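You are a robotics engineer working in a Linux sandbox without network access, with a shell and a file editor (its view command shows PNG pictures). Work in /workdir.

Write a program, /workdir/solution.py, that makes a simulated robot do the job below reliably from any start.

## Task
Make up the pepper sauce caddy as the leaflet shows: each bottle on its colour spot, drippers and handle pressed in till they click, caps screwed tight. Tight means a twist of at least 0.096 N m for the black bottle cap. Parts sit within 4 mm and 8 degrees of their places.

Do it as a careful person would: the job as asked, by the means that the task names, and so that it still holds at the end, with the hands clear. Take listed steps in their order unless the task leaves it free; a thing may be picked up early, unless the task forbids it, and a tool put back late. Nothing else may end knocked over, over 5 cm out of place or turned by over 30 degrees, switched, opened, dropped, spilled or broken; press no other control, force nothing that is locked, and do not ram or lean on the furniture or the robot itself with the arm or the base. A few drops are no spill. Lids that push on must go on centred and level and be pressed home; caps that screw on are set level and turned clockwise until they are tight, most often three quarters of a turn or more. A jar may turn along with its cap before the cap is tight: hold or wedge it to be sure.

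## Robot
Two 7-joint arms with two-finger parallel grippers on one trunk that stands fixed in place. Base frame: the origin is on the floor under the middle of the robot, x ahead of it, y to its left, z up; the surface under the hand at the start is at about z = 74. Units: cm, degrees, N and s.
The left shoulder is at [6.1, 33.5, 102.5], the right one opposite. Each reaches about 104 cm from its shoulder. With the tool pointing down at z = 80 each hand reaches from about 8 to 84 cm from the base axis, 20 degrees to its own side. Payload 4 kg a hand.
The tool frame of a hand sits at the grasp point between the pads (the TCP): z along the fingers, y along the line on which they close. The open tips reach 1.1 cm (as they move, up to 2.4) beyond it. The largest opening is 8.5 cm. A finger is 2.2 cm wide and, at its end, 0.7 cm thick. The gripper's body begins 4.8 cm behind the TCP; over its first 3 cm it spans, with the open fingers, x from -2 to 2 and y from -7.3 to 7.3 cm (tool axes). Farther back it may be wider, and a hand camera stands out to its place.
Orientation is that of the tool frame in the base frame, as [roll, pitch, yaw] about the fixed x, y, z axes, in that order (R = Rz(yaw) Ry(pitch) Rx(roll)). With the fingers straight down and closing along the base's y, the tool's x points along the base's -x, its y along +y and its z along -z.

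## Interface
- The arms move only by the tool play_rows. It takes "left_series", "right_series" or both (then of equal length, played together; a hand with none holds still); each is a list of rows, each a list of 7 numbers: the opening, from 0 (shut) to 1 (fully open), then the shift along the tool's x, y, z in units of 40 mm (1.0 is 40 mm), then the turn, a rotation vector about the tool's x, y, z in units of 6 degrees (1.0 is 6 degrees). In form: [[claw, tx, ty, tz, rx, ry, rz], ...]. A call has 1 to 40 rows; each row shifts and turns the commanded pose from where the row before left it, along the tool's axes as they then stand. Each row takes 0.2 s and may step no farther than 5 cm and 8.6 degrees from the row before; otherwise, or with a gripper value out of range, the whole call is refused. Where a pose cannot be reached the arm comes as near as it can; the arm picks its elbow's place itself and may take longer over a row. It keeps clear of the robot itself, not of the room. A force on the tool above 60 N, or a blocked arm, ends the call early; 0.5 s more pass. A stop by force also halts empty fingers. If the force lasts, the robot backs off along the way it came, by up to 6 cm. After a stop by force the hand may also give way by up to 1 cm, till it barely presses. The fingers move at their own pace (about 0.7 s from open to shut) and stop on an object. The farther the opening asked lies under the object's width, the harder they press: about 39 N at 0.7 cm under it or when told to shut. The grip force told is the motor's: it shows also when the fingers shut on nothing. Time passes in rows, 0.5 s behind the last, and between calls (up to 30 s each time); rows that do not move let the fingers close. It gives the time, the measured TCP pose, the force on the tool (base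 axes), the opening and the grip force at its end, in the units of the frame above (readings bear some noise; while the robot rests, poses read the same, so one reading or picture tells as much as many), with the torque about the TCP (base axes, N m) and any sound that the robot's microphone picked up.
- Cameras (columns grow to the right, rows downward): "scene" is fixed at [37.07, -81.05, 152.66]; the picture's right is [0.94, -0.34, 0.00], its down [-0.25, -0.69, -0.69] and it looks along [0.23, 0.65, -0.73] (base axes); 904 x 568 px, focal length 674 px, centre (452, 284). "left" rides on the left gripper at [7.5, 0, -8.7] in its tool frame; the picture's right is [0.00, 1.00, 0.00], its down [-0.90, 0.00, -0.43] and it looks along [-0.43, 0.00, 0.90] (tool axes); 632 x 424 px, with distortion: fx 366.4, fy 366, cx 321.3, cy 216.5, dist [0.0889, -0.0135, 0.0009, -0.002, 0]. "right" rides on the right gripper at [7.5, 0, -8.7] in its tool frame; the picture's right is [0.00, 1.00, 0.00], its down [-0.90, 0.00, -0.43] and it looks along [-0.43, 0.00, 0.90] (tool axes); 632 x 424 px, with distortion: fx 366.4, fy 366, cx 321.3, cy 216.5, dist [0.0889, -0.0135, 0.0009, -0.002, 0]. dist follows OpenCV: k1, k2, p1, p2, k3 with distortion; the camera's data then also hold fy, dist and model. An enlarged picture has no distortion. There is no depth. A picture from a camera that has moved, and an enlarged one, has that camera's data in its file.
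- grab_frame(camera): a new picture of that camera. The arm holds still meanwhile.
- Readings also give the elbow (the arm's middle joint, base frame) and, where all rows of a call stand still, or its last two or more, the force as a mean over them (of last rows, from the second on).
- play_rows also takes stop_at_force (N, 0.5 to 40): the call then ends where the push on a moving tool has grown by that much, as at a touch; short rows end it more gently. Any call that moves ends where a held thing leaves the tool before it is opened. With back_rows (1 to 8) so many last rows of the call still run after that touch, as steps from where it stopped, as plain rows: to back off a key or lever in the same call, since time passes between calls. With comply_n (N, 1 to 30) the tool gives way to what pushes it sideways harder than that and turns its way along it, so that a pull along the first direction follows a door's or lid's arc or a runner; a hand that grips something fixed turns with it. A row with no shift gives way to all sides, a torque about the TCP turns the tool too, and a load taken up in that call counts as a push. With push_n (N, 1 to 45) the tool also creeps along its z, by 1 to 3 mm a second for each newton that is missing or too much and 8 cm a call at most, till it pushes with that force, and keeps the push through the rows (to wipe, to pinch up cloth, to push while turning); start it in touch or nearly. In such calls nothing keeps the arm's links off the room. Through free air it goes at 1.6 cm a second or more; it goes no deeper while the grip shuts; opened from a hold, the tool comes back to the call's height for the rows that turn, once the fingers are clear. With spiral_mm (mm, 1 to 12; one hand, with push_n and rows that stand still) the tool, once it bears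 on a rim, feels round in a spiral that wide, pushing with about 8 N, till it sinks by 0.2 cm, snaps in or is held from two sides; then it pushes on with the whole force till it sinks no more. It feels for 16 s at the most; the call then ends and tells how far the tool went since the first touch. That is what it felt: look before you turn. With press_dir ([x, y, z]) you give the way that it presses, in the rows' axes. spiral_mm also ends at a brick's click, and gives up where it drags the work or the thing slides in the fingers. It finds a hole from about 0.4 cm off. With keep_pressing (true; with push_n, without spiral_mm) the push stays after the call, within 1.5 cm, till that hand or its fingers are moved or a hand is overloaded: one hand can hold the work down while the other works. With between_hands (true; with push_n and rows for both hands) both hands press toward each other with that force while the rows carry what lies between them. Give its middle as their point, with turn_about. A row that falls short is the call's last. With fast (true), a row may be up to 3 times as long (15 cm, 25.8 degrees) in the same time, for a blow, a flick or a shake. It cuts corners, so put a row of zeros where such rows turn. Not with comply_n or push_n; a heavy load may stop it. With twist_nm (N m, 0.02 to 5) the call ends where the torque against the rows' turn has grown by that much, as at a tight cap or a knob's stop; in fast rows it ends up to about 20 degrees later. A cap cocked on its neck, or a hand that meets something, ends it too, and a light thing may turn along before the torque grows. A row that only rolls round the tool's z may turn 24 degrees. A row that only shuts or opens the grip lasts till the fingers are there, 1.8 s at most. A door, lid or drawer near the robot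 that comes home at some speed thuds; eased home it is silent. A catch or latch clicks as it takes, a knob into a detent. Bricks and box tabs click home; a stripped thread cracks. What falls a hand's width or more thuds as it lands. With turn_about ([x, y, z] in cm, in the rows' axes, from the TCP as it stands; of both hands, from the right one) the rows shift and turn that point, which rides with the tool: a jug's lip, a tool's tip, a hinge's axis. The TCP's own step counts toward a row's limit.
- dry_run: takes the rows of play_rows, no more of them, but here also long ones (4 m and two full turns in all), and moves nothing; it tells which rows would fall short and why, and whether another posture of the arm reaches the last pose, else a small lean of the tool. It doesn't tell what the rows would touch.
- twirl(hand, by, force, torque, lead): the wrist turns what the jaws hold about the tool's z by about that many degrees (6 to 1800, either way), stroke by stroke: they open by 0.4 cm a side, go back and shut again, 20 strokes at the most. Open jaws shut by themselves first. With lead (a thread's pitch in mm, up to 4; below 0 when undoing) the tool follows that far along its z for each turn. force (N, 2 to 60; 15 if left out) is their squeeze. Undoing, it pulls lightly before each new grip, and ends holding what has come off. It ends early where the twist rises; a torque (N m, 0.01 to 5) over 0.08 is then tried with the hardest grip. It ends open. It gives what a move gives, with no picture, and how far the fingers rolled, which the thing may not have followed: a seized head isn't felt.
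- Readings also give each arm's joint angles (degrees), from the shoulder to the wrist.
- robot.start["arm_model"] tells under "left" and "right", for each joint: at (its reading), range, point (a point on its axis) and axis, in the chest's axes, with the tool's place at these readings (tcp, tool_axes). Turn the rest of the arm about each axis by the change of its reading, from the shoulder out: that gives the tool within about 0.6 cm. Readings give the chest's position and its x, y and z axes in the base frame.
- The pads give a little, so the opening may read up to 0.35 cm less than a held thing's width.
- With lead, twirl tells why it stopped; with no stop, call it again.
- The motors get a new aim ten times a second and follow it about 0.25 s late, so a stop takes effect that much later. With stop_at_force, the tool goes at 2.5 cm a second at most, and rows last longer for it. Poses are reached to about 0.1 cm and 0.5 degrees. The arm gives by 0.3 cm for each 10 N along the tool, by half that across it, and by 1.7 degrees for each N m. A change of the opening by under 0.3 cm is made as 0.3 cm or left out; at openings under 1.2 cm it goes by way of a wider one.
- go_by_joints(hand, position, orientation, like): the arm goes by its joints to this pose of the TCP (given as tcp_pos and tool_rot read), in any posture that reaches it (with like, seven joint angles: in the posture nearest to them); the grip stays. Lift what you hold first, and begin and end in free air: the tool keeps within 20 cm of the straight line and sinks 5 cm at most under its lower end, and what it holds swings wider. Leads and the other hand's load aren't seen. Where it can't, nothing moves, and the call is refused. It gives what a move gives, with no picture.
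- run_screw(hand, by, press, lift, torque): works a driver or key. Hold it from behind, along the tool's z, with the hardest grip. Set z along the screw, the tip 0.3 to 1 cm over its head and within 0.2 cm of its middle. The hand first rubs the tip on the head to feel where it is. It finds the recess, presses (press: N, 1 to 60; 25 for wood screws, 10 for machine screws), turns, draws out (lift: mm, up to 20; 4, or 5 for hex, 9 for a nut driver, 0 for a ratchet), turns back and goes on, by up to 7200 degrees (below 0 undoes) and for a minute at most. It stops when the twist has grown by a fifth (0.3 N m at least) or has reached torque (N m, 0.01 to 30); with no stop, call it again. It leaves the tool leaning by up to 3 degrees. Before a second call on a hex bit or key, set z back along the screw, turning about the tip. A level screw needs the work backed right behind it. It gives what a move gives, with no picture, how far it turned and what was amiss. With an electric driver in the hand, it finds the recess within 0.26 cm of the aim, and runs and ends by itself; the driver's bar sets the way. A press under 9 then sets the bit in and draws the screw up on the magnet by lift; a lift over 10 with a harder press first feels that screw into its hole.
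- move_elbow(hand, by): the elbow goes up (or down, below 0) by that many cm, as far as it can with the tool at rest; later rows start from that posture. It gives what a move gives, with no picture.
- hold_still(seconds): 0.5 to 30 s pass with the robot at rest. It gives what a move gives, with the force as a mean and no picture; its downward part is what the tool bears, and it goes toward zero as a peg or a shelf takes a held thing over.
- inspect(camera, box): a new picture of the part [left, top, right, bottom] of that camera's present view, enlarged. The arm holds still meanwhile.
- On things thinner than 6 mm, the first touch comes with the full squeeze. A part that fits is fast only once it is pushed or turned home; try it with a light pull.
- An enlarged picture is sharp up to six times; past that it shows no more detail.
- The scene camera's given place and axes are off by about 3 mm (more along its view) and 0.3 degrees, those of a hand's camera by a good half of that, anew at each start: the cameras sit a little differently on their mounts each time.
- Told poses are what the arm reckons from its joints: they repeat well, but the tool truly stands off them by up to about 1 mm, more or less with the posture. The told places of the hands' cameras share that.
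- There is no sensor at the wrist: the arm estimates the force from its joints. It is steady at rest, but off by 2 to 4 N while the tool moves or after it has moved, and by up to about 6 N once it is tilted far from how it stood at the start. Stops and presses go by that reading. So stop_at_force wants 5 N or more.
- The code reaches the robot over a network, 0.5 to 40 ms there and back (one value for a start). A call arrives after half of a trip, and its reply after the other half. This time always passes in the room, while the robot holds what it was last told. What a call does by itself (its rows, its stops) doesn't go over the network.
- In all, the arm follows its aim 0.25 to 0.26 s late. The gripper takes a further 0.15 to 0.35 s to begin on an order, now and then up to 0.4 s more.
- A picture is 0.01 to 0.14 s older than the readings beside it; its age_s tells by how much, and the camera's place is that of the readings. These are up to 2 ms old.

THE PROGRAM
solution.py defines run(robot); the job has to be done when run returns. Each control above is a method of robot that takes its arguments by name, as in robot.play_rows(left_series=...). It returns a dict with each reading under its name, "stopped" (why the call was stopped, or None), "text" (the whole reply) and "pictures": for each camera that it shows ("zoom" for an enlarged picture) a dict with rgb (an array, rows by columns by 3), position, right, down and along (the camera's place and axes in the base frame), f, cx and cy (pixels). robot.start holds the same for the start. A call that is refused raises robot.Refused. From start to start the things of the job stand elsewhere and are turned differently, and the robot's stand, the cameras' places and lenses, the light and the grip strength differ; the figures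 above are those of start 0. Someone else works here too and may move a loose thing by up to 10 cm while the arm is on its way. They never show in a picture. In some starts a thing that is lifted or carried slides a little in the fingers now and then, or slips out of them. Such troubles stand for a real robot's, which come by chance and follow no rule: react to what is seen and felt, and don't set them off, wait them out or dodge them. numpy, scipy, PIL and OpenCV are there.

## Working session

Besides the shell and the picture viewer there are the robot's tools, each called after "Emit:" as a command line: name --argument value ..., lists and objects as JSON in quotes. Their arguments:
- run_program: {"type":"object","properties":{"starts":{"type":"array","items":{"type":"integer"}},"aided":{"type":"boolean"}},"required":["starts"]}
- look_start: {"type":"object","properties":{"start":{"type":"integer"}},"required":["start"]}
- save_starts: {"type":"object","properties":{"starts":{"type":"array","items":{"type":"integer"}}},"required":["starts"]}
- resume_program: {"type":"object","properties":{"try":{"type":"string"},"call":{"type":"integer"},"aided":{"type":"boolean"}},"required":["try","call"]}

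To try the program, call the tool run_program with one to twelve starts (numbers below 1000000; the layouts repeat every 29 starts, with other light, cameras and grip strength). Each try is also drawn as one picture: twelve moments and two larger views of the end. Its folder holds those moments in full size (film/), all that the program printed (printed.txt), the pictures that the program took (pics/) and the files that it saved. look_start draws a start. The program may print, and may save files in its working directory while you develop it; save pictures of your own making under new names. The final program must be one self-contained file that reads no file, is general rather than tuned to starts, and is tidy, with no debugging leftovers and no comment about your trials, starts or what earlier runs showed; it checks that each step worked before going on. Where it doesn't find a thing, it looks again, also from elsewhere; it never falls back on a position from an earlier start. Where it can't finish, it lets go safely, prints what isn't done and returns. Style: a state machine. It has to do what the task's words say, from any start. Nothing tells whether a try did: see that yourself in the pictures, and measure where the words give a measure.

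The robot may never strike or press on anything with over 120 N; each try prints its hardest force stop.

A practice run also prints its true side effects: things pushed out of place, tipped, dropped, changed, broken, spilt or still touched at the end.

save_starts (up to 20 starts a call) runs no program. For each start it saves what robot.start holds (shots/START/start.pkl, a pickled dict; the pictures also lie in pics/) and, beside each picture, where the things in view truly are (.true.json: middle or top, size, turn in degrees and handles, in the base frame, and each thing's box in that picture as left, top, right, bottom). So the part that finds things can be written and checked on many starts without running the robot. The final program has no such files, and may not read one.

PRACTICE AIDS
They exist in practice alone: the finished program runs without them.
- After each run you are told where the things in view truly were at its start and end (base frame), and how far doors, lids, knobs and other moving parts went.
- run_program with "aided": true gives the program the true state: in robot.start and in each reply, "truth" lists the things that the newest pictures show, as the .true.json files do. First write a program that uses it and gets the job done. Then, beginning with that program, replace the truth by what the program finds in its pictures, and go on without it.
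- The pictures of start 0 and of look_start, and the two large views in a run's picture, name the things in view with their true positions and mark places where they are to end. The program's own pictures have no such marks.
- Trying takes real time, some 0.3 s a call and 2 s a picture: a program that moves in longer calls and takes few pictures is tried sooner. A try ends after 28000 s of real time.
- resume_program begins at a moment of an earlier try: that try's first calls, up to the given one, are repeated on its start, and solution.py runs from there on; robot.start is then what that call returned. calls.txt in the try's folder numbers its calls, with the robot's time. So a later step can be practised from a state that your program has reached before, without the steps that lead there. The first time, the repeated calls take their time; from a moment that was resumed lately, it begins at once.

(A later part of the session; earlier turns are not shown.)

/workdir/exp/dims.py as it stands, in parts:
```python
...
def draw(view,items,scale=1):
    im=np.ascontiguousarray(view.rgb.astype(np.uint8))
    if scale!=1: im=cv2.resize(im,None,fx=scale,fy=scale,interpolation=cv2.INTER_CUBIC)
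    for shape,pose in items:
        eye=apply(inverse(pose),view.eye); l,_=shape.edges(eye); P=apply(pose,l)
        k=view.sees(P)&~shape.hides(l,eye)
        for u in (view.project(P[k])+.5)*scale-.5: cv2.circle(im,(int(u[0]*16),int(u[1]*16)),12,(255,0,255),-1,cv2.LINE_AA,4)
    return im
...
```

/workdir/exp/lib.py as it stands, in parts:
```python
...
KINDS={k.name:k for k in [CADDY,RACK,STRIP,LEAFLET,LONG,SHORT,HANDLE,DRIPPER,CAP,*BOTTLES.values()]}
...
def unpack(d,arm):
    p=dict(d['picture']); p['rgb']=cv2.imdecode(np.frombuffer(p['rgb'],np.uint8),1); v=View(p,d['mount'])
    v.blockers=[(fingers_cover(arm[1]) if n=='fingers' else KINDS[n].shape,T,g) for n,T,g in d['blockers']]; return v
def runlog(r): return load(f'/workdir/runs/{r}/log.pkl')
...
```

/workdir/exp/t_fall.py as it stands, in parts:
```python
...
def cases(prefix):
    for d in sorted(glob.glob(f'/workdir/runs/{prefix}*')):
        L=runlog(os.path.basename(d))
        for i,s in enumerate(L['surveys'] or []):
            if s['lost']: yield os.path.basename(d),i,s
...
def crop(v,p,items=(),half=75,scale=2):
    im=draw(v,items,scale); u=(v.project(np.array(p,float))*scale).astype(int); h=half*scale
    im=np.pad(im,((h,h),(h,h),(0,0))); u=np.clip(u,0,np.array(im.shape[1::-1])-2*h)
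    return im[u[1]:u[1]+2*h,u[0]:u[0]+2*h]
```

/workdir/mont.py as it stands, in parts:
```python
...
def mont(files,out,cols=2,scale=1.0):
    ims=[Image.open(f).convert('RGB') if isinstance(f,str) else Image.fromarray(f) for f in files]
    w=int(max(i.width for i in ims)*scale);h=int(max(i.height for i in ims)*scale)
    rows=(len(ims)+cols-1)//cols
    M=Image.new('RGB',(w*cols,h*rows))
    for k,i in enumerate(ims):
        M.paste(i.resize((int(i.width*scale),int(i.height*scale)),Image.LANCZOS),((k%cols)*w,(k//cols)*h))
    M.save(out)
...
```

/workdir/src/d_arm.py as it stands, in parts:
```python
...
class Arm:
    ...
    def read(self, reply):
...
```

```bash
cd /workdir; cat src/e_kinds.py src/f_lost.py
```

```text
# ----------------------------------------------------------------------------
# Kinds of things: how each is told in a picture and where it may be gripped
# ----------------------------------------------------------------------------

class Grip:
    """Where the fingertips stand in a part's frame, and the width that they close on."""

    def __init__(self, tips, width):
        self.tips, self.width = tips, width
        self.pose = tips @ shift(z=-finger_tip(width))


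class Kind:
    """marks: groups of (look, points at one height); period: the turn after which it looks the same;
    grips: for the standing part; rests: the ways it can lie, from the least fallen on."""

    def __init__(self, name, shape, marks=(), period=180, grips=(), rests=()):
        self.name, self.shape, self.marks, self.period = name, shape, marks, period
        self.grips, self.rests = grips, rests
        self.turns = np.array([turn(z=yaw) for yaw in range(0, 360, period or 15)])
        self.outline = np.vstack(shape.clouds())
        self.foot = self.outline[self.outline[:, 2] < 0.15]
        self.height = self.outline[:, 2].max()
        self.radius = norm(self.outline[:, :2]).max()
        self.middle = self.height / 2 * Z
        self.flip = shift(z=self.height) @ turn(x=180)
        self.skin = np.vstack(shape.clouds(3))
        inner = np.random.default_rng(0).uniform(self.outline.min(0), self.outline.max(0), (600, 3))
        self.body = inner[shape.hides(inner, inner + 1e-3, -0.15)][:16]


class Rest:
    """A way for a fallen part to lie, so turned that a hand that leans toward -x can turn it further up.

    The fingers close along y on width, with their tips at one of the points; levers are the grips that turn it."""

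    def __init__(self, pose, width, points, levers=((0, -45), (180, 45))):
        def grip(point, yaw, pitch):
            tips = shift(*point) @ shift(z=0.9 * np.sin(np.radians(abs(pitch)))) @ upright(yaw, pitch)
            return Grip(inverse(pose) @ tips, width)

        self.pose, self.levers = pose, [grip(point, *lever) for point in points for lever in levers if point[0] <= 0]
        self.grips = [grip(point, yaw, pitch) for point in points for yaw in (0, 180) for pitch in range(-60, 61, 15)]


def toppled(height, middle):
    """The pose of a part that lies with its top toward -x and its axis at that height."""
    return shift(z=height) @ turn(y=-90) @ shift(z=-middle)


def border(half_x, half_y, height):
    xs, ys = np.linspace(-half_x, half_x, 9), np.linspace(-half_y, half_y, 7)
    return np.vstack([lattice(xs, ys[[0, -1]], [height]), lattice(xs[[0, -1]], ys, [height])])


def round_grips(width, height, rise, pitches):
    """Grips from all sides; leaning fingers stay higher by rise times the lean's tangent."""
    return [Grip(shift(z=height + rise * np.tan(np.radians(abs(pitch)))) @ upright(yaw, pitch), width)
            for yaw in range(0, 360, 15) for pitch in pitches]


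def bottle_kind(colour):
    marks = [("solid", border(1.6, 1.6, 1.5)), ("solid", border(1.6, 1.6, 6.0)), ("clear", border(2.9, 2.9, 6.0)),
             (colour, circle(0.8, 7.0))]
    return Kind(colour + " bottle", bottle_shape(), marks, 90,
                round_grips(2.2, COLLAR + 0.2, 0.8, (0, -12, 12, -24, 24, -33, 33)),
                [Rest(toppled(2.1, 5.0), 4.2, [(0, 0, 0.7), (2.6, 0, 0.7)]),
                 Rest(toppled(2.7, 5.0) @ turn(z=45), 5.45, [(0, 0, 1.3), (2.6, 0, 1.3)])])


def divider_kind(name, half, slot_on_top, places):
    grips = [Grip(shift(x, 0, 2.7) @ upright(yaw, pitch), 0.8)
             for x in places for yaw in (0, 180) for pitch in (0, -10, 10, -20, 20)]
    middle, end = PLATE_HEIGHT / 2, half - 2.6
    on_end = Rest(toppled(half, middle), 0.8, [(-0.3, 0, half + end - 0.5)], [(0, -45)])
    upside_down = Rest(shift(z=PLATE_HEIGHT) @ turn(x=180), 0.8, [(-end, 0, 1.8)])
    flat = Rest(shift(z=0.4) @ turn(x=-90) @ shift(z=-middle), PLATE_HEIGHT, [(-end, 0, 0.2), (end, 0, 0.2)])
    return Kind(name, divider_shape(half, slot_on_top), (), 180, grips, [on_end, upside_down, flat])


COLOURS = ("brown", "green", "yellow", "red")
BOTTLES = {colour: bottle_kind(colour) for colour in COLOURS}
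LEAFLET = Kind("leaflet", leaflet_shape(),
               [("white", lattice([0.577 * z], np.linspace(-20, 20, 21), [z])) for z in (1.0, 5.0)]
               + [("clear", lattice([-1.0], np.linspace(-20, 20, 21), [0])),
                  ("clear", lattice([1.7], [-23.5, -22.3, 22.3, 23.5], [3.0]))], 360)
STRIP = Kind("wooden strip", strip_shape(), [("pine", border(8.3, 1.4, 1.2)), ("clear", border(9.9, 2.9, 1.2))])
RACK = Kind("rack", rack_shape(),
            [("solid", border(8.8, 5.3, 0.4)), ("clear", border(10.4, 6.9, 0.4)),
             ("pine", border(8.5, 1, 2.4) + RACK_PITCH * Y)], 360)
CADDY = Kind("caddy", caddy_shape(),
             [("cedar", border(5.7, 5.45, RIM)), ("solid", border(8.0, 5.3, 0.4)), ("clear", border(9.5, 6.9, 0.4))],
             180, [Grip(shift(0, y, RIM - 2.6) @ upright(yaw, pitch), 1.0)
                   for y in (-5.45, 5.45) for yaw in (0, 180) for pitch in (0, -15, 15)])
LONG = divider_kind("long divider", 5.9, True, [0])
SHORT = divider_kind("short divider", 5.34, False, [-2, 2])
DIVIDERS = (LONG, SHORT)
HANDLE = Kind("handle", handle_shape(), (), 180,
              [Grip(shift(z=BAR) @ upright(yaw, pitch, roll) @ shift(z=1.3), 1.8)
               for yaw in (0, 180) for pitch in (0, -12, 12) for roll in (-20, 20, -28, 28)],
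              [Rest(turn(y=1.6) @ toppled(0.7, BAR / 2) @ turn(z=90), 1.0, lattice([-3, 4], [-SOCKET, SOCKET], [0.2]),
                    [(0, -45), (0, -30), (180, 60), (180, 45), (180, 30)])])
IN_RACK = {kind: shift(0, y, RACK_FLOOR) for kind, y in ((LONG, -RACK_PITCH), (SHORT, 0), (HANDLE, RACK_PITCH))}
DRIPPER = Kind("dripper", dripper_shape(), [("white", circle(0.6, 1.4)), ("clear", circle(1.8, 1.2))], 0,
               round_grips(2.1, PLUG + 0.2, 0.4, (0, -10, 10, -20, 20)),
               [Rest(toppled(1.0, 1.2), 2.1, [(0, 0, 0.2)])])
CAP = Kind("cap", cap_shape(), [("black", circle(0.9, 2.9)), ("solid", circle(0.9, 0.4)), ("clear", circle(2.2, 2.0))],
           0, round_grips(CAP_WIDTH, 1.4, 0, (0, -10, 10, -20, 20)),
           [Rest(toppled(CAP_WIDTH / 2, 1.9), CAP_WIDTH, [(0, 0, 0.4)])])


class Thing:
    """A thing on the table, in a hand, or on another thing that it then moves with."""

    def __init__(self, kind, pose, carrier=None):
        self.kind, self.carrier, self.local = kind, carrier, pose

    @property
    def pose(self):
        return self.carrier.pose @ self.local if self.carrier else self.local

    @property
    def middle(self):
        return apply(self.pose, self.kind.middle)

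    def stands(self):
        return self.pose[2, 2] > 0.95

    def sits_in(self, seat, along, up):
        """Whether it is in a seat, or no farther than given along the seat's x and above it."""
        off = inverse(seat) @ self.pose
        is_square = not self.kind.period or abs(wrap(heading(off), self.kind.period)) < 8
        return is_square and off[2, 2] > 0.99 and (np.abs(off[:3, 3]) < (along, 0.5, up)).all()

    def grips(self):
        """A fallen part may be taken in any way that leaves the fingers' line about level."""
        if self.stands():
            return self.kind.grips
        grips = [Grip(turned @ grip.tips, grip.width)
                 for turned in self.kind.turns for rest in self.kind.rests for grip in rest.grips]
        ups, slope = [self.pose[2] @ grip.pose for grip in grips], 0.6 if self.kind.period else 0.14
        return [grip for grip, up in zip(grips, ups) if up[2] < -0.45 and abs(up[1]) < slope]

    def rests_on(self, other):
        """Whether this is the other thing or is carried by it."""
        return self is other or isinstance(self.carrier, Thing) and self.carrier.rests_on(other)

    def put(self, pose, carrier):
        self.carrier, self.local = carrier, inverse(carrier.pose) @ pose if carrier else pose


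def told_by_slot(views, kind, pose):
    """The pose; flipped if it is a divider's and its face shows the slot on the other side."""
    def plainness(pose):
        total = 0.0
        for view in views:
            eye = apply(inverse(pose), view.eye)
            heights = np.linspace(0.4, 1.8, 6) + PLATE_HEIGHT / 2 * (kind is LONG)
            points = apply(pose, lattice([-1.1, 0, 1.1], [0.4 * np.sign(eye[1])], heights)).reshape(3, -1, 3)
            left, slot, right = view.sample(view.project(points), np.log(view.rgb + 10))
            contrast = np.minimum(norm(slot - left), norm(slot - right)) * view.sees(points[1])
            total += unit(eye)[1] ** 2 * contrast.mean()
        return total

    return pose @ kind.flip if kind in DIVIDERS and plainness(pose @ kind.flip) > plainness(pose) + 0.02 else pose


class Lookout(Survey):
    """Searches for a part that has fallen and may lie in any way, on the table or on the known things."""

    LEVELS = np.arange(0.2, 6.5, 0.4)
    TILTS = ((0, 0), (25, 0), (-25, 0), (0, 22), (0, -22))

    def __init__(self, views, known, look):
        super().__init__(views)
        self.known, self.open = known, [mask.copy() for mask in self.unexplained]
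        for thing in known:
            self.explain(thing)
            if thing.kind.height > self.LEVELS[-1]:
                for view, mask in zip(views, self.open):
                    self.blank(view, mask, thing.kind.shape, thing.pose)
        self.known_edges = []
        self.fields = [self.field_of(view, likeness(tones, look), mask)
                       for view, tones, mask in zip(self.views, self.tones, self.unexplained)]

    @staticmethod
    def agreement(edges, directions):
        """How well edges, given as vectors at twice their normal's angle, run along directions in a picture."""
        du, dv = unit(directions).T
        return edges[..., 0] * (dv * dv - du * du) - edges[..., 1] * 2 * du * dv

    @staticmethod
    def nearness(points, near, within=35):
        return 1 / (1 + (norm(points[..., :2] - near[:2]) / within) ** 2)

    def field_of(self, view, alike, unexplained):
        """For each pixel: the nearby edges that no known thing accounts for, how far it has the part's look,
        and how far that is unexplained. Also notes how plainly the edges of the known things show."""
        smooth = cv2.GaussianBlur(view.rgb, (0, 0), 0.8)
        per_cm = view.focal[0] / max(20, view.eye[2] - TABLE)
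        patch = np.ones((int(4 * per_cm) * 2 + 1,) * 2, np.uint8)
        beyond_the_table = cv2.morphologyEx(unexplained * (alike > 0.3), cv2.MORPH_OPEN, patch)
        alike = alike * (1 - cv2.dilate(beyond_the_table, patch[::2, ::2]))
        layers = np.dstack([smooth, 60 * cv2.GaussianBlur(alike, (0, 0), 1.2)])
        dy, dx = np.array(np.gradient(layers, axis=(0, 1))) * 120 / (60 + smooth.mean(2, keepdims=True))
        doubled = np.stack([(dx * dx - dy * dy).sum(2), 2 * (dx * dy).sum(2)], -1)
        edges = (doubled / (norm(doubled)[..., None] + 8.0 ** 2)).astype(np.float32)
        dashes = []
        for thing in self.known:
            shape, eye = thing.kind.shape, apply(inverse(thing.pose), view.eye)
            points, tangents = shape.edges(eye)
            ends = points[:, None] + tangents[:, None] * [[-0.6], [0.6]] * shape.spacing
            dashes.append(apply(thing.pose, ends[~shape.hides(points, eye)]))
        dashes = np.vstack(dashes)
        ends = view.project(dashes)
        across = unit(ends[:, 1] - ends[:, 0])[:, ::-1] * [1, -1]
        beside = view.sample(ends.mean(1) + np.arange(-2, 3)[:, None, None] * across, edges)
        seen = view.inside(ends).all(1)
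        self.known_edges.append((dashes.mean(1)[seen], self.agreement(beside, ends[:, 1] - ends[:, 0]).max(0)[seen]))
        cv2.polylines(edges, np.rint(ends).astype(np.int32), False, 0, 3)
        nearby = 0.245 * per_cm * cv2.GaussianBlur(edges, (0, 0), 0.35 * per_cm)
        return np.dstack([nearby, alike, alike * unexplained]).astype(np.float32)

    def cover(self, kind, pose):
        """How well the known edges that a part in this pose would hide, away from its own, are hidden indeed."""
        back, showing = inverse(pose), []
        for view, (points, plainness) in zip(self.views, self.known_edges):
            eye = apply(back, view.eye)
            own, behind = kind.shape.edges(eye)[0], kind.shape.hides(apply(back, points), eye, -0.1)
            own = view.project(apply(pose, own[~kind.shape.hides(own, eye)]))
            showing.extend(plainness[behind][norm(view.project(points[behind])[:, None] - own).min(1) > 3.5])
        return (1 - np.maximum(np.array(showing) - 0.1, 0).sum() / (len(showing) + 12)) ** 2

    def likely_spots(self, near, count):
        """Places that have the part's look in all views, the unexplained and the near ones first."""
        spots, merits = lattice(self.XS[::2], self.YS[::2], [TABLE]), []
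        for height in (0.8, 2.5):
            pixels = [view.project(spots + height * Z).reshape(len(self.XS[::2]), -1, 2) for view in self.views]
            seen = np.array([view.sample(at, mask) * view.inside(at)
                             for view, at, mask in zip(self.views, pixels, self.open)], bool)
            looks = np.array([view.sample(at, field[..., 2:])
                              for view, at, field in zip(self.views, pixels, self.fields)])
            merits.append(looks[..., 0].min(0, where=seen, initial=1) * (seen.sum(0) > 1)
                          * (0.3 + looks[..., 1].max(0, where=seen, initial=0)))
        return spots[np.argsort(-np.max(merits, 0).ravel() * self.nearness(spots, near, 12))[:count]]

    def ground(self):
        """A map of how high the known things are, as far as a part could lie on them."""
        heights = np.zeros((len(self.XS), len(self.YS)))
        for thing in self.known:
            i, j = np.nonzero(np.hypot(self.XS[:, None] - thing.pose[0, 3], self.YS - thing.pose[1, 3])
                              < thing.kind.radius)
            points = np.stack(np.broadcast_arrays(self.XS[i, None], self.YS[j, None], TABLE + self.LEVELS), -1)
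            inside = thing.kind.shape.distance(apply(inverse(thing.pose), points)) < 0
            heights[i, j] = np.maximum(heights[i, j], (inside * (self.LEVELS + 0.2)).max(1))
        return heights

    def match(self, kind, pose, shifts):
        """How well the pictures bear out a part's edges and its look in a pose, for each of some shifts of it."""
        sums, counts, count = np.zeros((3, len(shifts))), np.zeros((2, len(shifts))), 40
        for view, field, is_open in zip(self.views, self.fields, self.open):
            eye = apply(inverse(pose), view.eye - shifts[0])
            points, tangents = kind.shape.edges(eye)
            shown = np.flatnonzero(~kind.shape.hides(points, eye))
            shown = shown[np.linspace(0, len(shown) - 1, count).astype(int)]
            pixels = view.project(shifts[:, None] + apply(pose, np.vstack([points[shown], kind.body])))
            ahead = view.project(shifts[0] + apply(pose, points[shown] + 0.1 * tangents[shown]))
            seen = view.sample(pixels, is_open) * view.inside(pixels)
            values = view.sample(pixels, field) * seen[..., None]
            along = np.clip(self.agreement(values[:, :count], ahead - pixels[0, :count]), -0.3, 1)
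            sums += [along.sum(1), *values[:, count:, 2:].sum(1).T]
            counts += [seen[:, :count].sum(1), seen[:, count:].sum(1)]
        edges, look, fresh = sums / (counts[[0, 1, 1]] + [[count], [2], [2]])
        return np.array([edges, look ** 2 * (1 + fresh) / 2])

    def guesses(self, kind, near, count):
        """The likeliest few poses, from dropping the part in many attitudes onto many spots."""
        spots, ground, found = self.likely_spots(near, 450), self.ground(), []
        for rest, tilt in itertools.product([np.eye(4)] + [rest.pose for rest in kind.rests], self.TILTS):
            for yaw in np.arange(0, 360, min(30, 70 / norm(kind.outline - kind.middle).max())):
                pose = frame(rotation=(turn(z=yaw) @ turn(*tilt) @ rest)[:3, :3]) @ shift(*-kind.body[0])
                under = apply(pose, kind.skin)
                cells = np.rint((spots[:, None, :2] + under[:, :2] - (self.XS[0], self.YS[0])) / self.STEP)
                i, j = np.moveaxis(np.clip(cells, 0, np.array(ground.shape) - 1).astype(int), -1, 0)
                shifts = spots + np.outer((ground[i, j] - under[:, 2]).max(1), Z)
                scores = self.match(kind, pose, shifts).prod(0) * self.nearness(spots, near)
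                for _ in range(2):
                    best = scores.argmax()
                    found.append((scores[best], shift(*shifts[best]) @ pose))
                    scores[norm(shifts - shifts[best]) < 4] = 0
        found = sorted(found, key=lambda pair: -pair[0])[:10 * count]
        return [pose for _, pose in sorted(found, key=lambda pair: -pair[0] * self.cover(kind, pair[1]))[:count]]

    def rate(self, kind, pose, near, spread, is_likely=False):
        """Fits a part's edges near a pose, with the doubt in level axes; gives a score and the pose.

        In a slot or seat most of its edges fall on known ones, so there the support alone may speak for it."""
        middle = shift(*apply(pose, kind.middle))

        def pose_of(n):
            return middle @ nudge(n) @ inverse(middle) @ pose
        numbers, support, _ = fit_edges(self.views, kind.shape, pose_of, spread, 0.06)
        found = pose_of(numbers)
        edges, look = self.match(kind, found, np.zeros((1, 3)))[:, 0]
        score = look * max(support * edges, is_likely * 2 * (support - 0.42))
        return score * self.cover(kind, found) * self.nearness(middle[:3, 3], near), found

    def locate(self, part, likely):
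        """The pose of a part, if it is in sight: one of the likely ones, upright on the table, or fallen."""
        kind, near = part.kind, part.middle
        fits = [self.rate(kind, pose, near, [0.3, 0.3, 0.15, 1.5, 1.5, 2], True) for pose in likely]
        standing = self.find(kind) if kind.marks else None
        if standing is not None:
            fits.append(self.rate(kind, standing, near, [0.1, 0.1, 0.001, 0.001, 0.001, 2]))
        fallen = [self.rate(kind, pose, near, [0.35, 0.35, 0.25, 6, 6, 5]) for pose in self.guesses(kind, near, 16)]
        fallen += [self.rate(kind, best_of(fallen) @ change, near, [0.2, 0.2, 0.15, 4, 4, 3])
                   for change in (np.eye(4), kind.flip, turn(z=15), turn(z=-15))]
        score, pose = max(fallen, key=lambda fit: fit[0])
        if kind in DIVIDERS and pose[:3, 2] @ part.pose[:3, 2] < 0:
            pose = pose @ kind.flip
        pose = shift(z=max(0, TABLE - apply(pose, kind.outline)[:, 2].min())) @ told_by_slot(self.views, kind, pose)
        has_stood = kind.marks and part.stands() and part.pose[2, 3] < TABLE + 0.5
        score, pose = max(fits + [(score * (0.6 if has_stood else 0.8), pose)], key=lambda fit: fit[0])
        return pose if score > 0.03 else None
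```

```bash
cd /workdir; cat src/c_shapes.py; cat exp/lib.py; cat exp/t_fall2.py; cat exp/t_fall.py; cat exp/dev.py
```

```text
# ----------------------------------------------------------------------------
# The kit's parts (each with its origin in the middle of its foot) and the hand
# ----------------------------------------------------------------------------

FLOOR, RIM = 0.8, 5.2                       # heights in the caddy
CELL = 2.7                                  # a colour spot lies this far from both dividers
SOCKET, SOCKET_TOP = 7.4, 3.4
PLATE_HEIGHT = 4.4
RACK_FLOOR, RACK_PITCH = 0.4, 4.5
COLLAR, MOUTH = 9.5, 11.2                   # heights on a bottle
PLUG, FLANGE_TOP, NOZZLE_TOP = 0.8, 1.6, 2.0
CAP_HEIGHT, CAP_WIDTH = 3.2, 3.0
BAR = 15.0                                  # height of the handle's bar over its feet
LEAFLET_SLOPE = np.array([0.577, 0, 1])


def caddy_shape():
    shape = Shape(0.4)
    inner, groove = 4.955, 0.465
    for signs in mirrored(1, 1):
        m = np.array([*signs, 1])
        shape.line(*m * [(6.0, 0, RIM), (6.0, groove, RIM), (inner, groove, RIM), (inner, inner, RIM),
                         (groove, inner, RIM), (groove, 5.45, RIM), (0, 5.45, RIM)])
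        shape.line(*m * [(0, 5.95, RIM), (6.4, 5.95, RIM), (6.4, 0, RIM)])
        shape.line(*m * [(6.4, 5.95, FLOOR), (8.6, 5.95, FLOOR), (8.6, 1.6, FLOOR)])
        shape.line(*m * [(6.4, 1.6, SOCKET_TOP), (8.6, 1.6, SOCKET_TOP), (8.6, 0, SOCKET_TOP)])
        shape.line(*m * [(inner, groove, RIM), (inner, groove, FLOOR), (inner, inner, FLOOR),
                         (groove, inner, FLOOR), (groove, inner, RIM)])
        for on_floor, on_wall in ((1.617, 1.27), (1.17, 0.87)):
            shape.ring(m * (CELL, CELL, FLOOR + 0.02), on_floor)
            shape.ring(m * (CELL, 5.98, 3.05), on_wall, X, Z)
        shape.box(m * (inner, groove, 0), m * (6.4, 5.95, RIM))
        shape.box(m * (groove, inner, 0), m * (6.4, 5.95, RIM))
    for side in (-1, 1):
        shape.box((side * 6.0, -5.95, 0), (side * 6.4, 5.95, RIM))
        shape.box((-6.4, side * 5.45, 0), (6.4, side * 5.95, RIM))
        shape.box((side * 6.4, -1.6, 0), (side * 8.6, 1.6, SOCKET_TOP))
        shape.ring((side * SOCKET, 0, SOCKET_TOP), 0.567)
    shape.box((-8.6, -5.95, 0), (8.6, 5.95, FLOOR))
    return shape


def divider_shape(half, slot_on_top):
    shape = Shape(0.2)
    thick, top, slot = 0.405, PLATE_HEIGHT, 0.465
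    for signs in mirrored(1, 1):
        m = np.array([*signs, 1])
        inner = 0.6 if slot_on_top else 0.0
        shape.line(*m * [(inner, thick, top), (half, thick, top), (half, thick, 0), (0.6, thick, 0)])
    for side in (-1, 1):
        across = [(half, top), (half, 0)] + [(0.6, top)] * slot_on_top
        for x, z in across:
            shape.line((side * x, -thick, z), (side * x, thick, z))
            shape.line((side * x, -0.7 * thick, z), (side * x, 0.7 * thick, z))
        shape.box((side * slot, -thick, 0), (side * half, thick, top))
        mouth, y = top if slot_on_top else 0.0, side * thick
        shape.line((-slot, y, mouth), (-slot, y, top / 2), (slot, y, top / 2), (slot, y, mouth))
    low = 0 if slot_on_top else top / 2
    shape.box((-half, -thick, low), (half, thick, low + top / 2))
    return shape


def rack_shape():
    shape = Shape(0.5)
    shape.block((-9.5, -6, 0), (9.5, 6, RACK_FLOOR))
    shape.block((-9.5, 3, 0), (9.5, 6, 2.4))
    for side in (-1, 1):
        shape.ring((side * SOCKET, RACK_PITCH, 2.4), 0.6)
        for middle in (-RACK_PITCH, 0):
            shape.block((-7, middle + side * 0.5, 0), (7, middle + side * 1.1, 1.6))
    return shape


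def strip_shape():
    shape = Shape(0.5)
    shape.block((-9, -2, 0), (9, 2, 1.2))
    return shape


def leaflet_shape():
    """A sheet that leans back from its lower edge."""
    shape = Shape(1.0)
    top = LEAFLET_SLOPE * 25.7
    shape.line(top - 21 * Y, -21 * Y, 21 * Y, top + 21 * Y)
    for height in np.arange(0, top[2], 1.5):
        shape.box(LEAFLET_SLOPE * height - 21 * Y, (top[0] + 8, 21, height + 1.5))
    return shape


def handle_shape():
    shape = Shape(0.35)
    for side in (-1, 1):
        x = side * SOCKET
        shape.rod((x, 0, 0.2), (x, 0, BAR - 0.9), 0.49)
        shape.ring((side * 8.1, 0, BAR), 0.9, Y, Z)
        shape.ring((x, 0, 0.15), 0.48, count=60)
        shape.box((x - 0.33, -0.33, 0), (x + 0.33, 0.33, BAR))
        shape.box((x - 0.45, -0.15, 0), (x + 0.45, 0.15, BAR))
        shape.box((x - 0.15, -0.45, 0), (x + 0.15, 0.45, BAR))
    shape.rod((-8.1, 0, BAR), (8.1, 0, BAR), 0.9)
    shape.box((-8.1, -0.63, BAR - 0.63), (8.1, 0.63, BAR + 0.63))
    return shape


def bottle_shape():
    shape = Shape(0.2)
    for quarter in range(4):
        side = turn(z=90 * quarter)
        shape.line(*apply(side, [(2.115, -1.52, 2.95), (2.115, 1.52, 2.95), (2.115, 1.52, 5.85),
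                                 (2.115, -1.52, 5.85), (2.115, -1.52, 2.95)]))
        shape.rod(*apply(side, [(1.62, 1.62, 0.8), (1.62, 1.62, 7.0)]), 0.46)
    for radius in (0.7, 1.1):
        shape.ring((0, 0, MOUTH), radius)
        shape.rod((0, 0, COLLAR + 0.1), (0, 0, MOUTH), radius)
    shape.ring((0, 0, COLLAR), 1.346)
    shape.box((-2.1, -1.6, 0), (2.1, 1.6, 7.3))
    shape.box((-1.6, -2.1, 0), (1.6, 2.1, 7.3))
    shape.drum(1.7, 0, 8.3)
    shape.glass = [(1.35, 8.3, COLLAR), (1.1, COLLAR, MOUTH)]
    return shape


def dripper_shape():
    shape = Shape(0.12)
    for height, radius in ((PLUG, 1.058), (FLANGE_TOP, 1.058), (FLANGE_TOP, 0.5), (NOZZLE_TOP, 0.305),
                           (NOZZLE_TOP, 0.127), (0.12, 0.645)):
        shape.ring((0, 0, height), radius)
    shape.rod((0, 0, PLUG), (0, 0, FLANGE_TOP), 1.058)
    shape.drum(1.058, PLUG, FLANGE_TOP)
    shape.drum(0.645, 0.12, PLUG)
    shape.drum(0.3, 0, NOZZLE_TOP)
    return shape


def cap_shape():
    shape = Shape(0.15)
    for height, radius in ((0, 1.484), (CAP_HEIGHT - 0.16, 1.452), (CAP_HEIGHT, 1.365)):
        shape.ring((0, 0, height), radius)
    shape.rod((0, 0, 0), (0, 0, 2.8), 1.483)
    shape.drum(1.45, 0, CAP_HEIGHT - 0.17)
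    return shape


def finger_tip(width):
    """How far the fingertips reach beyond the TCP at this opening."""
    return np.sqrt(5.75 ** 2 - (width / 2 - 0.55) ** 2) - 3.3


def fingers_shape(width):
    """The fingers as the hand's camera sees them, in the tool's frame."""
    shape = Shape(0.15)
    pad, tip = width / 2 + 0.02, finger_tip(width)
    for side in (-1, 1):
        m = np.array([1, side, 1])
        for back in (0.155, 0.67):
            shape.line(*m * [(1.1, pad + back, tip - 3.74), (1.1, pad + back, tip - 0.3)])
        shape.line(*m * [(1.1, pad + 0.155, tip - 3.74), (1.1, pad + 0.67, tip - 3.74)])
        shape.line(*m * [(0.87, pad + 0.1, tip), (0.87, pad + 0.65, tip)])
        shape.line(*m * [(-1.08, pad, tip - 0.6), (-1.08, pad, tip - 3.2)])
        shape.line(*m * [(0.7, pad, tip), (-0.7, pad, tip)])
    return shape


def fingers_cover(width):
    """What the fingers hide from the hand's camera."""
    shape = Shape(1.0)
    pad, tip = width / 2, finger_tip(width)
    for side in (-1, 1):
        m = np.array([1, side, 1])
        shape.box(m * (-1.1, pad, tip - 3.8), m * (1.1, pad + 0.7, tip))
        shape.box(m * (-0.8, pad + 0.6, tip - 4.0), m * (0.8, pad + 1.5, tip - 0.8))
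        shape.box(m * (-2.0, pad + 0.15, -8.0), m * (2.0, 7.5, tip - 3.6))
    return shape


@functools.lru_cache(None)
def hand_balls(width):
    """The hand as balls (x, y, z, radius) in the tool's frame."""
    pad, tip = width / 2, finger_tip(width)
    swing = np.arctan2(4.4, 3.7) - np.arccos((pad - 0.55) / 5.75)
    knuckle = np.array([3.06 + 3.17 * np.cos(swing + 0.12), -8.35 - 3.17 * np.sin(swing + 0.12)])
    links = [((pad + 0.38, tip - 0.38), (pad + 0.38, tip - 3.4), 0.72, 0.4),
             ((pad + 0.9, tip - 1.5), (pad + 2.2, tip - 4.8), 0.4, 0.6),
             ((pad + 2.57, tip - 5.1), knuckle, 0.7, 0.65),
             ((pad + 0.77, tip - 4.45), (1.32, -7.75), 1.35, 0.6),
             (knuckle, (3.06, -8.35), 0.9, 0.7)]
    balls = [(side_x * x, side_y * y, z, radius) for a, b, x, radius in links
             for y, z in np.linspace(a, b, 4) for side_x, side_y in mirrored(1, 1)]
    balls += [(0, y, -8.4, 2.2) for y in (-2, 0, 2)] + [(0, 0, z, 3.9) for z in range(-12, -33, -4)]
    balls += [(8.2, 0, -10.2, 3.0), (5, 0, -11.5, 1.5), (-4.5, 0, -11.5, 2.9)]
    balls += [(6, y, -17, 2.2) for y in (-3, 0, 3)]
    return np.array(balls)
import glob,json,pickle,sys
for _f in sorted(glob.glob('/workdir/src/[a-z]_*.py')): exec(compile(open(_f).read(),_f,'exec'))
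exec(open('/workdir/exp/dims.py').read())
from PIL import Image
sys.path.insert(0,'/workdir')
from mont import mont
np.set_printoptions(precision=2,suppress=True,linewidth=170)
def start(s): return load(f'/workdir/shots/{s}/start.pkl')
def truth(s):
    th={}
    for c in ('scene','left','right'):
        for t in json.load(open(f'/workdir/shots/{s}/pics/000_{c}.true.json'))['things']: th[(t['name'],tuple(t['centre']))]=t
    return list(th.values())
def survey_views(s):
    d=load(glob.glob(f'/workdir/runs/*_start{s}/survey.pkl')[0]); out=[]
    for p,m,T,w in d['views']:
        v=View(p,m); v.blockers.append((fingers_cover(w),T,0.15)); out.append(v)
    return out,list(d['truth'].values())
def tpose(t): return shift(t['centre'][0],t['centre'][1],t['foot_top_z'][0])@turn(z=t['yaw'])
SURV=[0,1,2,3,4,5,6,7,9,11,12,13]
KINDS={k.name:k for k in [CADDY,RACK,STRIP,LEAFLET,LONG,SHORT,HANDLE,DRIPPER,CAP,*BOTTLES.values()]}
NAME={'gift caddy':CADDY,'short dark divider':RACK,'dripper rack':STRIP,'white dripper':DRIPPER,'black bottle cap':CAP,**{c+' sauce bottle':BOTTLES[c] for c in COLOURS}}
def unpack(d,arm):
    p=dict(d['picture']); p['rgb']=cv2.imdecode(np.frombuffer(p['rgb'],np.uint8),1); v=View(p,d['mount'])
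    v.blockers=[(fingers_cover(arm[1]) if n=='fingers' else KINDS[n].shape,T,g) for n,T,g in d['blockers']]; return v
def runlog(r): return load(f'/workdir/runs/{r}/log.pkl')
def show_fits(r,idx,out='/workdir/tmp/a.png',cols=3,scale=.85):
    L=runlog(r); ims=[]
    for i in idx:
        f=L['fits'][i]; v=unpack(f['view'],f['arm']); ims.append(draw(v,[(KINDS[f['kind']].shape,f['after'])]))
    mont(ims,out,cols,scale)
exec(open('/workdir/exp/t_fall.py').read())
import time
FIX={'start87':nudge([0.13,0.1,0.63,-0.02,-0.01,-0.03])}
ENDS={'022_start71':dict(centre=np.array([56.6,32.2,75.6]),tilt=125)}
for spec in sys.argv[1:]:
  pre,_,idx=spec.partition(':')
  for n,(r,i,s) in enumerate(cases(pre)):
    if idx and str(n) not in idx.split(','): continue
    ts=things_of(s); t=ts[s['lost'][-1]]; tr=true_of(s,t) or ENDS.get(r)
    if tr is None: continue
    if r.endswith('start87'):
        for v in s['views']:
            if abs(v[0]['mount'][1,3]-.38)<.02: v[0]['mount']=FIX['start87']
    t0=time.time(); views=[unpack(*v) for v in s['views']]
    L=Lookout(views,[x for x in ts if not x.rests_on(t) and x.carrier is not None or x.carrier is None and x is not t],'dark wood' if t.kind is SHORT else 'solid')
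    rates=[]; r0=L.rate
    def rate(*a):
        x=r0(*a); rates.append(x); return x
    L.rate=rate
    rack=[x for x in ts if x.kind is RACK][0]
    p=L.locate(t,[rack.pose@IN_RACK[t.kind]@shift(z=1)@turn(x=a)@shift(z=-1) for a in ((0,-7,7) if t.kind is HANDLE else (0,))] if t.kind in IN_RACK else []) if t.kind.rests else L.find(t.kind)
    err=lambda p:norm(apply(p,t.kind.middle)-tr['centre'])
    print(r,n,t.kind.name,f"{time.time()-t0:.0f}s tilt {tr['tilt']} ->",'none' if p is None else f"{err(p):.2f} t{np.degrees(np.arccos(p[2,2])):.0f}",f"first {[(round(float(x[0]),2),round(float(err(x[1])),1)) for x in rates[:1]]} right {max([x[0] for x in rates if err(x[1])<=.6],default=0):.2f}",'wrong',f"{max([x[0] for x in rates if err(x[1])>1],default=0):.2f}",flush=True)
    if p is not None and t.kind in DIVIDERS:
        pickle.dump((t.kind.name,p,s['views']),open(f'/workdir/tmp/div_{r}_{n}.pkl','wb'))
exec(open('/workdir/exp/lib.py').read())
import os
def cases(prefix):
    for d in sorted(glob.glob(f'/workdir/runs/{prefix}*')):
        L=runlog(os.path.basename(d))
        for i,s in enumerate(L['surveys'] or []):
            if s['lost']: yield os.path.basename(d),i,s
def things_of(s):
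    ts=[Thing(KINDS[t['kind'][1]],np.array(t['local'][1])) for t in s['state']['things']]
    for t,d in zip(ts,s['state']['things']):
        if d['carrier'][0]=='thing': t.carrier=ts[d['carrier'][1]]
    return ts
TN={'long divider':'long pale','short divider':'short dark','handle':'caddy handle','cap':'black','dripper':'white',**{c+' bottle':c for c in COLOURS},'caddy':'gift'}
def true_of(s,t):
    c=[x for x in s['truth'] if x['name'].startswith(TN[t.kind.name])]
    return min(c,key=lambda x:norm(x['centre']-t.middle),default=None)
def crop(v,p,items=(),half=75,scale=2):
    im=draw(v,items,scale); u=(v.project(np.array(p,float))*scale).astype(int); h=half*scale
    im=np.pad(im,((h,h),(h,h),(0,0))); u=np.clip(u,0,np.array(im.shape[1::-1])-2*h)
    return im[u[1]:u[1]+2*h,u[0]:u[0]+2*h]


# ---------------- development logging only ----------------
import pickle, traceback, time
np.set_printoptions(precision=2, suppress=True, linewidth=200)
_L = dict(calls=0, clock=0, truth=[], fits=[], job=None, seen=set(), states=[])
_F = []
def log(*a):
    if not _F: _F.append(open("log.txt", "w"))
    print(f"[{_L['calls']} {_L['clock']:.0f}s]", *a, file=_F[0], flush=True)
_STD = ("clock", "left_", "right_", "chest", "left joints", "right joints")
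_read = Arm.read
def _rd(self, reply):
    _read(self, reply); self.force = np.array(reply[self.side + "_ft_force"])
Arm.read = _rd
_call = Arm.call
def call(self, control, **k):
    _L["calls"] += 1
    r = _call(self, control, **k)
    _L["clock"] = r.get("clock", _L["clock"])
    _L["g"] = r.get(self.side + "_grasp_force", _L.get("g"))
    if "truth" in r: _L["truth"] = r["truth"]
    if _L["state"] == "tighten": _L.setdefault("tz", []).append(self.twist)
    if control == "dry_run":
        if "short" in r["text"]: log("    dry_run", r["text"][:300])
    elif control not in ("inspect", "grab_frame"):
        extra = [l for l in r["text"].split("\n") if not l.startswith(_STD)]
        opts = {a: b for a, b in k.items() if "series" not in a and a not in ("hand", "press_dir", "position", "orientation", "like")}
        extra = [l for l in extra if not l.startswith("stopped in")]
        if extra or r["stopped"] or control != "play_rows" or ("push_n" in opts and _L["state"] != "tighten"):
            off = self.pose[:3, 3] - self.aim[:3, 3]
            log("    ", control, opts, "off", off, "F", self.force, "T", np.array(r[self.side + "_ft_torque"]), "w", self.width, "|", r["stopped"], "|", " / ".join(extra)[:400])
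    return r
Arm.call = call
_NAMES = {id(k.shape): k.name for k in [CADDY, RACK, STRIP, LEAFLET, LONG, SHORT, HANDLE, DRIPPER, CAP, *BOTTLES.values()]}
_View_init = View.__init__
def _vi(self, picture, mount=np.eye(4)):
    _View_init(self, picture, mount); self.picture, self.mount = picture, mount
View.__init__ = _vi
def _pack(v):
    p = dict(v.picture); p["rgb"] = cv2.imencode(".png", p["rgb"])[1].tobytes()
    return dict(picture=p, mount=v.mount, blockers=[(_NAMES.get(id(s), "fingers"), T, g) for s, T, g in v.blockers])
_look = Arm.look
def look(self, points=None):
    v = _look(self, points); v.arm = (self.pose, self.width); _L["view"] = v; return v
Arm.look = look
def _true_of(pose):
    best = None
    for t in _L["truth"]:
        d = np.array([t["centre"][0], t["centre"][1], t["foot_top_z"][0]]) - pose[:3, 3]
        if best is None or norm(d) < norm(best[0]): best = (d, t)
    return "" if best is None else f"true {best[1]['name'][:9]} d{best[0]} yaw{wrap(best[1]['yaw'] - heading(pose), 90):.0f} tilt{best[1]['tilt']}"
def _true_mid(thing):
    t = min(_L["truth"], key=lambda t: norm(t["centre"] - thing.middle), default=None)
    return "" if t is None else f"true {t['name'][:9]} d{t['centre'] - thing.middle} tilt{t['tilt']}"
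def _six(d): return np.concatenate([d[:3, 3], rotation_vector(d)])
def _keep(tag, thing, before, after, support):
    v = _L["view"]
    _L["fits"].append(dict(tag=tag, call=_L["calls"], state=_L["state"], kind=thing.kind.name, before=before, after=after, support=support, view=_pack(v), arm=v.arm, truth=_L["truth"]))
_sight = Job.sight
def sight(self, thing, *a, **k):
    before = thing.pose; r = _sight(self, thing, *a, **k)
    log(f"   #{len(_L['fits'])} see {thing.kind.name} sup {r[0]:.2f}", _six(inverse(before) @ r[1]), _true_of(r[1]))
    _keep("see", thing, before, r[1], r[0]); return r
Job.sight = sight
_sl = Job.sight_load
def sight_load(self, *a, **k):
    part = self.arm.held; before = part.local; r = _sl(self, *a, **k); T = self.arm.pose
    d = np.concatenate([r[1][:3, 3] - before[:3, 3], rotation_vector(r[1] @ inverse(before))])
    log(f"   #{len(_L['fits'])} load {part.kind.name} sup {r[0]:.2f}", d, _true_of(T @ r[1]))
    _keep("load", part, T @ before, T @ r[1], r[0]); return r
Job.sight_load = sight_load
ONLY = None; SIDE_LOOK = False
class _Stop(Exception): pass
_locate = Lookout.locate
def locate(self, part, likely):
    rates = []; r0 = self.rate
    def rate(*a):
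        r = r0(*a); rates.append(r); return r
    self.rate = rate; p = _locate(self, part, likely)
    log("    locate", " ".join(f"{s:.2f}" for s, _ in rates)); return p
Lookout.locate = locate
_Survey_init = Survey.__init__
def _si(self, views):
    _L.setdefault("surveys", []).append(dict(views=[(_pack(v), getattr(v, "arm", (None, 8.5))) for v in views], truth=_L["truth"], state=_snapshot(_L["job"]),
        lost=[_L["job"].things.index(t) for t in _L["job"].lost], call=_L["calls"]))
    _Survey_init(self, views)
Survey.__init__ = _si
def _wrap_state(name):
    f = getattr(Job, name)
    def g(self, *a):
        _L["state"] = name; c0 = _L["calls"]
        if name == "plan": _L["states"].append((c0, _snapshot(self)))
        if name == "recover": log("TROUBLE", *a, "" if isinstance(a[0], Trouble) else "\n" + "".join(traceback.format_exception(a[0])))
        if name == "tighten":
            b = self.step.base.pose; g = lambda n: min([t for t in _L["truth"] if n in t["name"]] or [dict(yaw=0, centre=[0, 0, 0])], key=lambda t: norm(t["centre"][:2] - b[:2, 3]))
            log(f"before caddy {g('gift')['yaw']} bottle-caddy {wrap(g('sauce')['yaw'] - g('gift')['yaw'], 90)} cap-bottle {wrap(g('cap')['yaw'] - g('sauce')['yaw'])}")
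        r = f(self, *a)
        note = ""
        if name == "survey" and ONLY: self.steps = [s for s in self.steps if ONLY(s)]
        if name == "search": note = "; ".join(f"found {t.kind.name} at {t.middle} up {t.pose[2, :3]} " + _true_mid(t) for t in self.lost)
        if name == "tighten":
            b = self.step.base.pose; g = lambda n: min([t for t in _L["truth"] if n in t["name"]] or [dict(yaw=0, centre=[0, 0, 0])], key=lambda t: norm(t["centre"][:2] - b[:2, 3]))
            note = f"caddy {g('gift')['yaw']} bottle-caddy {wrap(g('sauce')['yaw'] - g('gift')['yaw'], 90)} cap-bottle {wrap(g('cap')['yaw'] - g('sauce')['yaw'])} z {g('cap')['centre'][2]} tz {_L.pop('tz', [])}"
        if name == "plan" and self.steps and self.grasp:
            note = f"== {self.step.name}: {self.grasp.arm.side} lean {lean(self.step.part.pose @ self.grasp.grip):.0f} at {self.step.part.pose[:2, 3]}" + ("" if self.step.base else f" -> {self.seat[:3, 3]} up {self.seat[2, :3]} lean {lean(self.seat @ self.grasp.grip):.0f}")
        if name in ("enter", "lower", "press", "set_down") and self.steps and self.arm.held:
            note = f"left {_six(inverse(self.seat_pose()) @ self.step.part.pose)} misses {self.step.misses}"
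        if name == "take": note = f"w {self.arm.width} g {_L.get('g')} F {self.arm.force}"
        if note or name in ("survey", "finish"): log(name, note)
        return r
    g.__name__ = name
    setattr(Job, name, g)
for _n in [n for n in "survey plan approach take carry aim enter lower set_down miss press push_home screw run_down tighten back_off release check finish recover search lift_clear give_up drag resume".split() if hasattr(Job, n)]: _wrap_state(_n)
_KINDS = {k.name: k for k in [CADDY, RACK, STRIP, LEAFLET, LONG, SHORT, HANDLE, DRIPPER, CAP, *BOTTLES.values()]}
class _P(pickle.Pickler):
    def persistent_id(self, o):
        if isinstance(o, Kind): return ("kind", o.name)
        if isinstance(o, Arm): return ("arm", o.side)
        if isinstance(o, type) and o.__name__ in ("Thing", "Step", "Grasp"): return ("class", o.__name__)
def _snapshot(job):
    idx = {id(t): i for i, t in enumerate(job.things)}
    conv = lambda v: ("thing", idx[id(v)]) if isinstance(v, Thing) else ("kind", v.name) if isinstance(v, Kind) else ("plain", None) if isinstance(v, Rest) else ("arm", v.side) if isinstance(v, Arm) else ("array", v.tolist()) if isinstance(v, np.ndarray) else ("plain", v)
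    return dict(things=[{a: conv(b) for a, b in vars(t).items()} for t in job.things], steps=[{a: conv(b) for a, b in vars(s).items()} for s in job.steps],
                arm=job.arm.side, arms={a.side: (a.camera.tolist(), a.mount.tolist()) for a in job.arms})
_L["state"] = ""
def run(robot):
    job = _L["job"] = Job(robot); t0 = time.time()
    try:
        job.run()
    except Exception:
        log(traceback.format_exc()); print(traceback.format_exc()[-600:])
    finally:
        log("END real", round(time.time() - t0), "left", len(job.steps))
        pickle.dump(dict(surveys=_L.get("surveys"), fits=_L["fits"], states=_L["states"]), open("log.pkl", "wb"))
```

```bash
cd /workdir; cat > tmp/v.py <<'E'
exec(open('/workdir/exp/t_fall.py').read())
L=runlog('025_start146')
ims=[]
for i in (46,47,50):
    f=L['fits'][i]; v=unpack(f['view'],f['arm']); ims.append(draw(v,[(KINDS[f['kind']].shape,f['after'])])); ims.append(draw(v,[]))
    print([t for t in f['truth'] if 'white' in t['name']])
mont(ims,'/workdir/tmp/a.png',2,.7)
r,i,s=list(cases('025_start146'))[1]
ims=[crop(unpack(*v),[54.1,-55.6,75.1],half=30,scale=6) for v in s['views']]
mont(ims,'/workdir/tmp/b.png',4,1)
E
python3 tmp/v.py
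```

```text
[{'name': 'white dripper', 'centre': [54.1, -55.6, 75.1], 'size': [2.1, 2.1, 2.0], 'yaw': 145.0, 'tilt': 90, 'foot_top_z': [73.7, 76.5]}, {'name': 'white dripper', 'centre': [43.2, -8.5, 86.2], 'size': [2.1, 2.1, 2.0], 'yaw': 57.0, 'tilt': 0, 'foot_top_z': [85.2, 87.2]}, {'name': 'white dripper', 'centre': [43.4, -3.2, 86.2], 'size': [2.1, 2.1, 2.0], 'yaw': -62.0, 'tilt': 0, 'foot_top_z': [85.2, 87.2]}, {'name': 'white dripper', 'centre': [48.7, -8.6, 86.2], 'size': [2.1, 2.1, 2.0], 'yaw': -80.0, 'tilt': 0, 'foot_top_z': [85.2, 87.2]}]
[{'name': 'white dripper', 'centre': [54.1, -55.6, 75.1], 'size': [2.1, 2.1, 2.0], 'yaw': 145.0, 'tilt': 90, 'foot_top_z': [73.7, 76.5]}, {'name': 'white dripper', 'centre': [43.2, -8.5, 86.2], 'size': [2.1, 2.1, 2.0], 'yaw': 57.0, 'tilt': 0, 'foot_top_z': [85.2, 87.2]}, {'name': 'white dripper', 'centre': [43.4, -3.2, 86.2], 'size': [2.1, 2.1, 2.0], 'yaw': -62.0, 'tilt': 0, 'foot_top_z': [85.2, 87.2]}, {'name': 'white dripper', 'centre': [48.7, -8.6, 86.2], 'size': [2.1, 2.1, 2.0], 'yaw': -80.0, 'tilt': 0, 'foot_top_z': [85.2, 87.2]}]
[{'name': 'white dripper', 'centre': [54.1, -55.6, 75.1], 'size': [2.1, 2.1, 2.0], 'yaw': 145.0, 'tilt': 90, 'foot_top_z': [73.7, 76.5]}, {'name': 'white dripper', 'centre': [43.2, -8.5, 86.2], 'size': [2.1, 2.1, 2.0], 'yaw': 57.0, 'tilt': 0, 'foot_top_z': [85.2, 87.2]}, {'name': 'white dripper', 'centre': [43.4, -3.2, 86.2], 'size': [2.1, 2.1, 2.0], 'yaw': -62.0, 'tilt': 0, 'foot_top_z': [85.2, 87.2]}, {'name': 'white dripper', 'centre': [48.7, -8.6, 86.2], 'size': [2.1, 2.1, 2.0], 'yaw': -80.0, 'tilt': 0, 'foot_top_z': [85.2, 87.2]}]
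```

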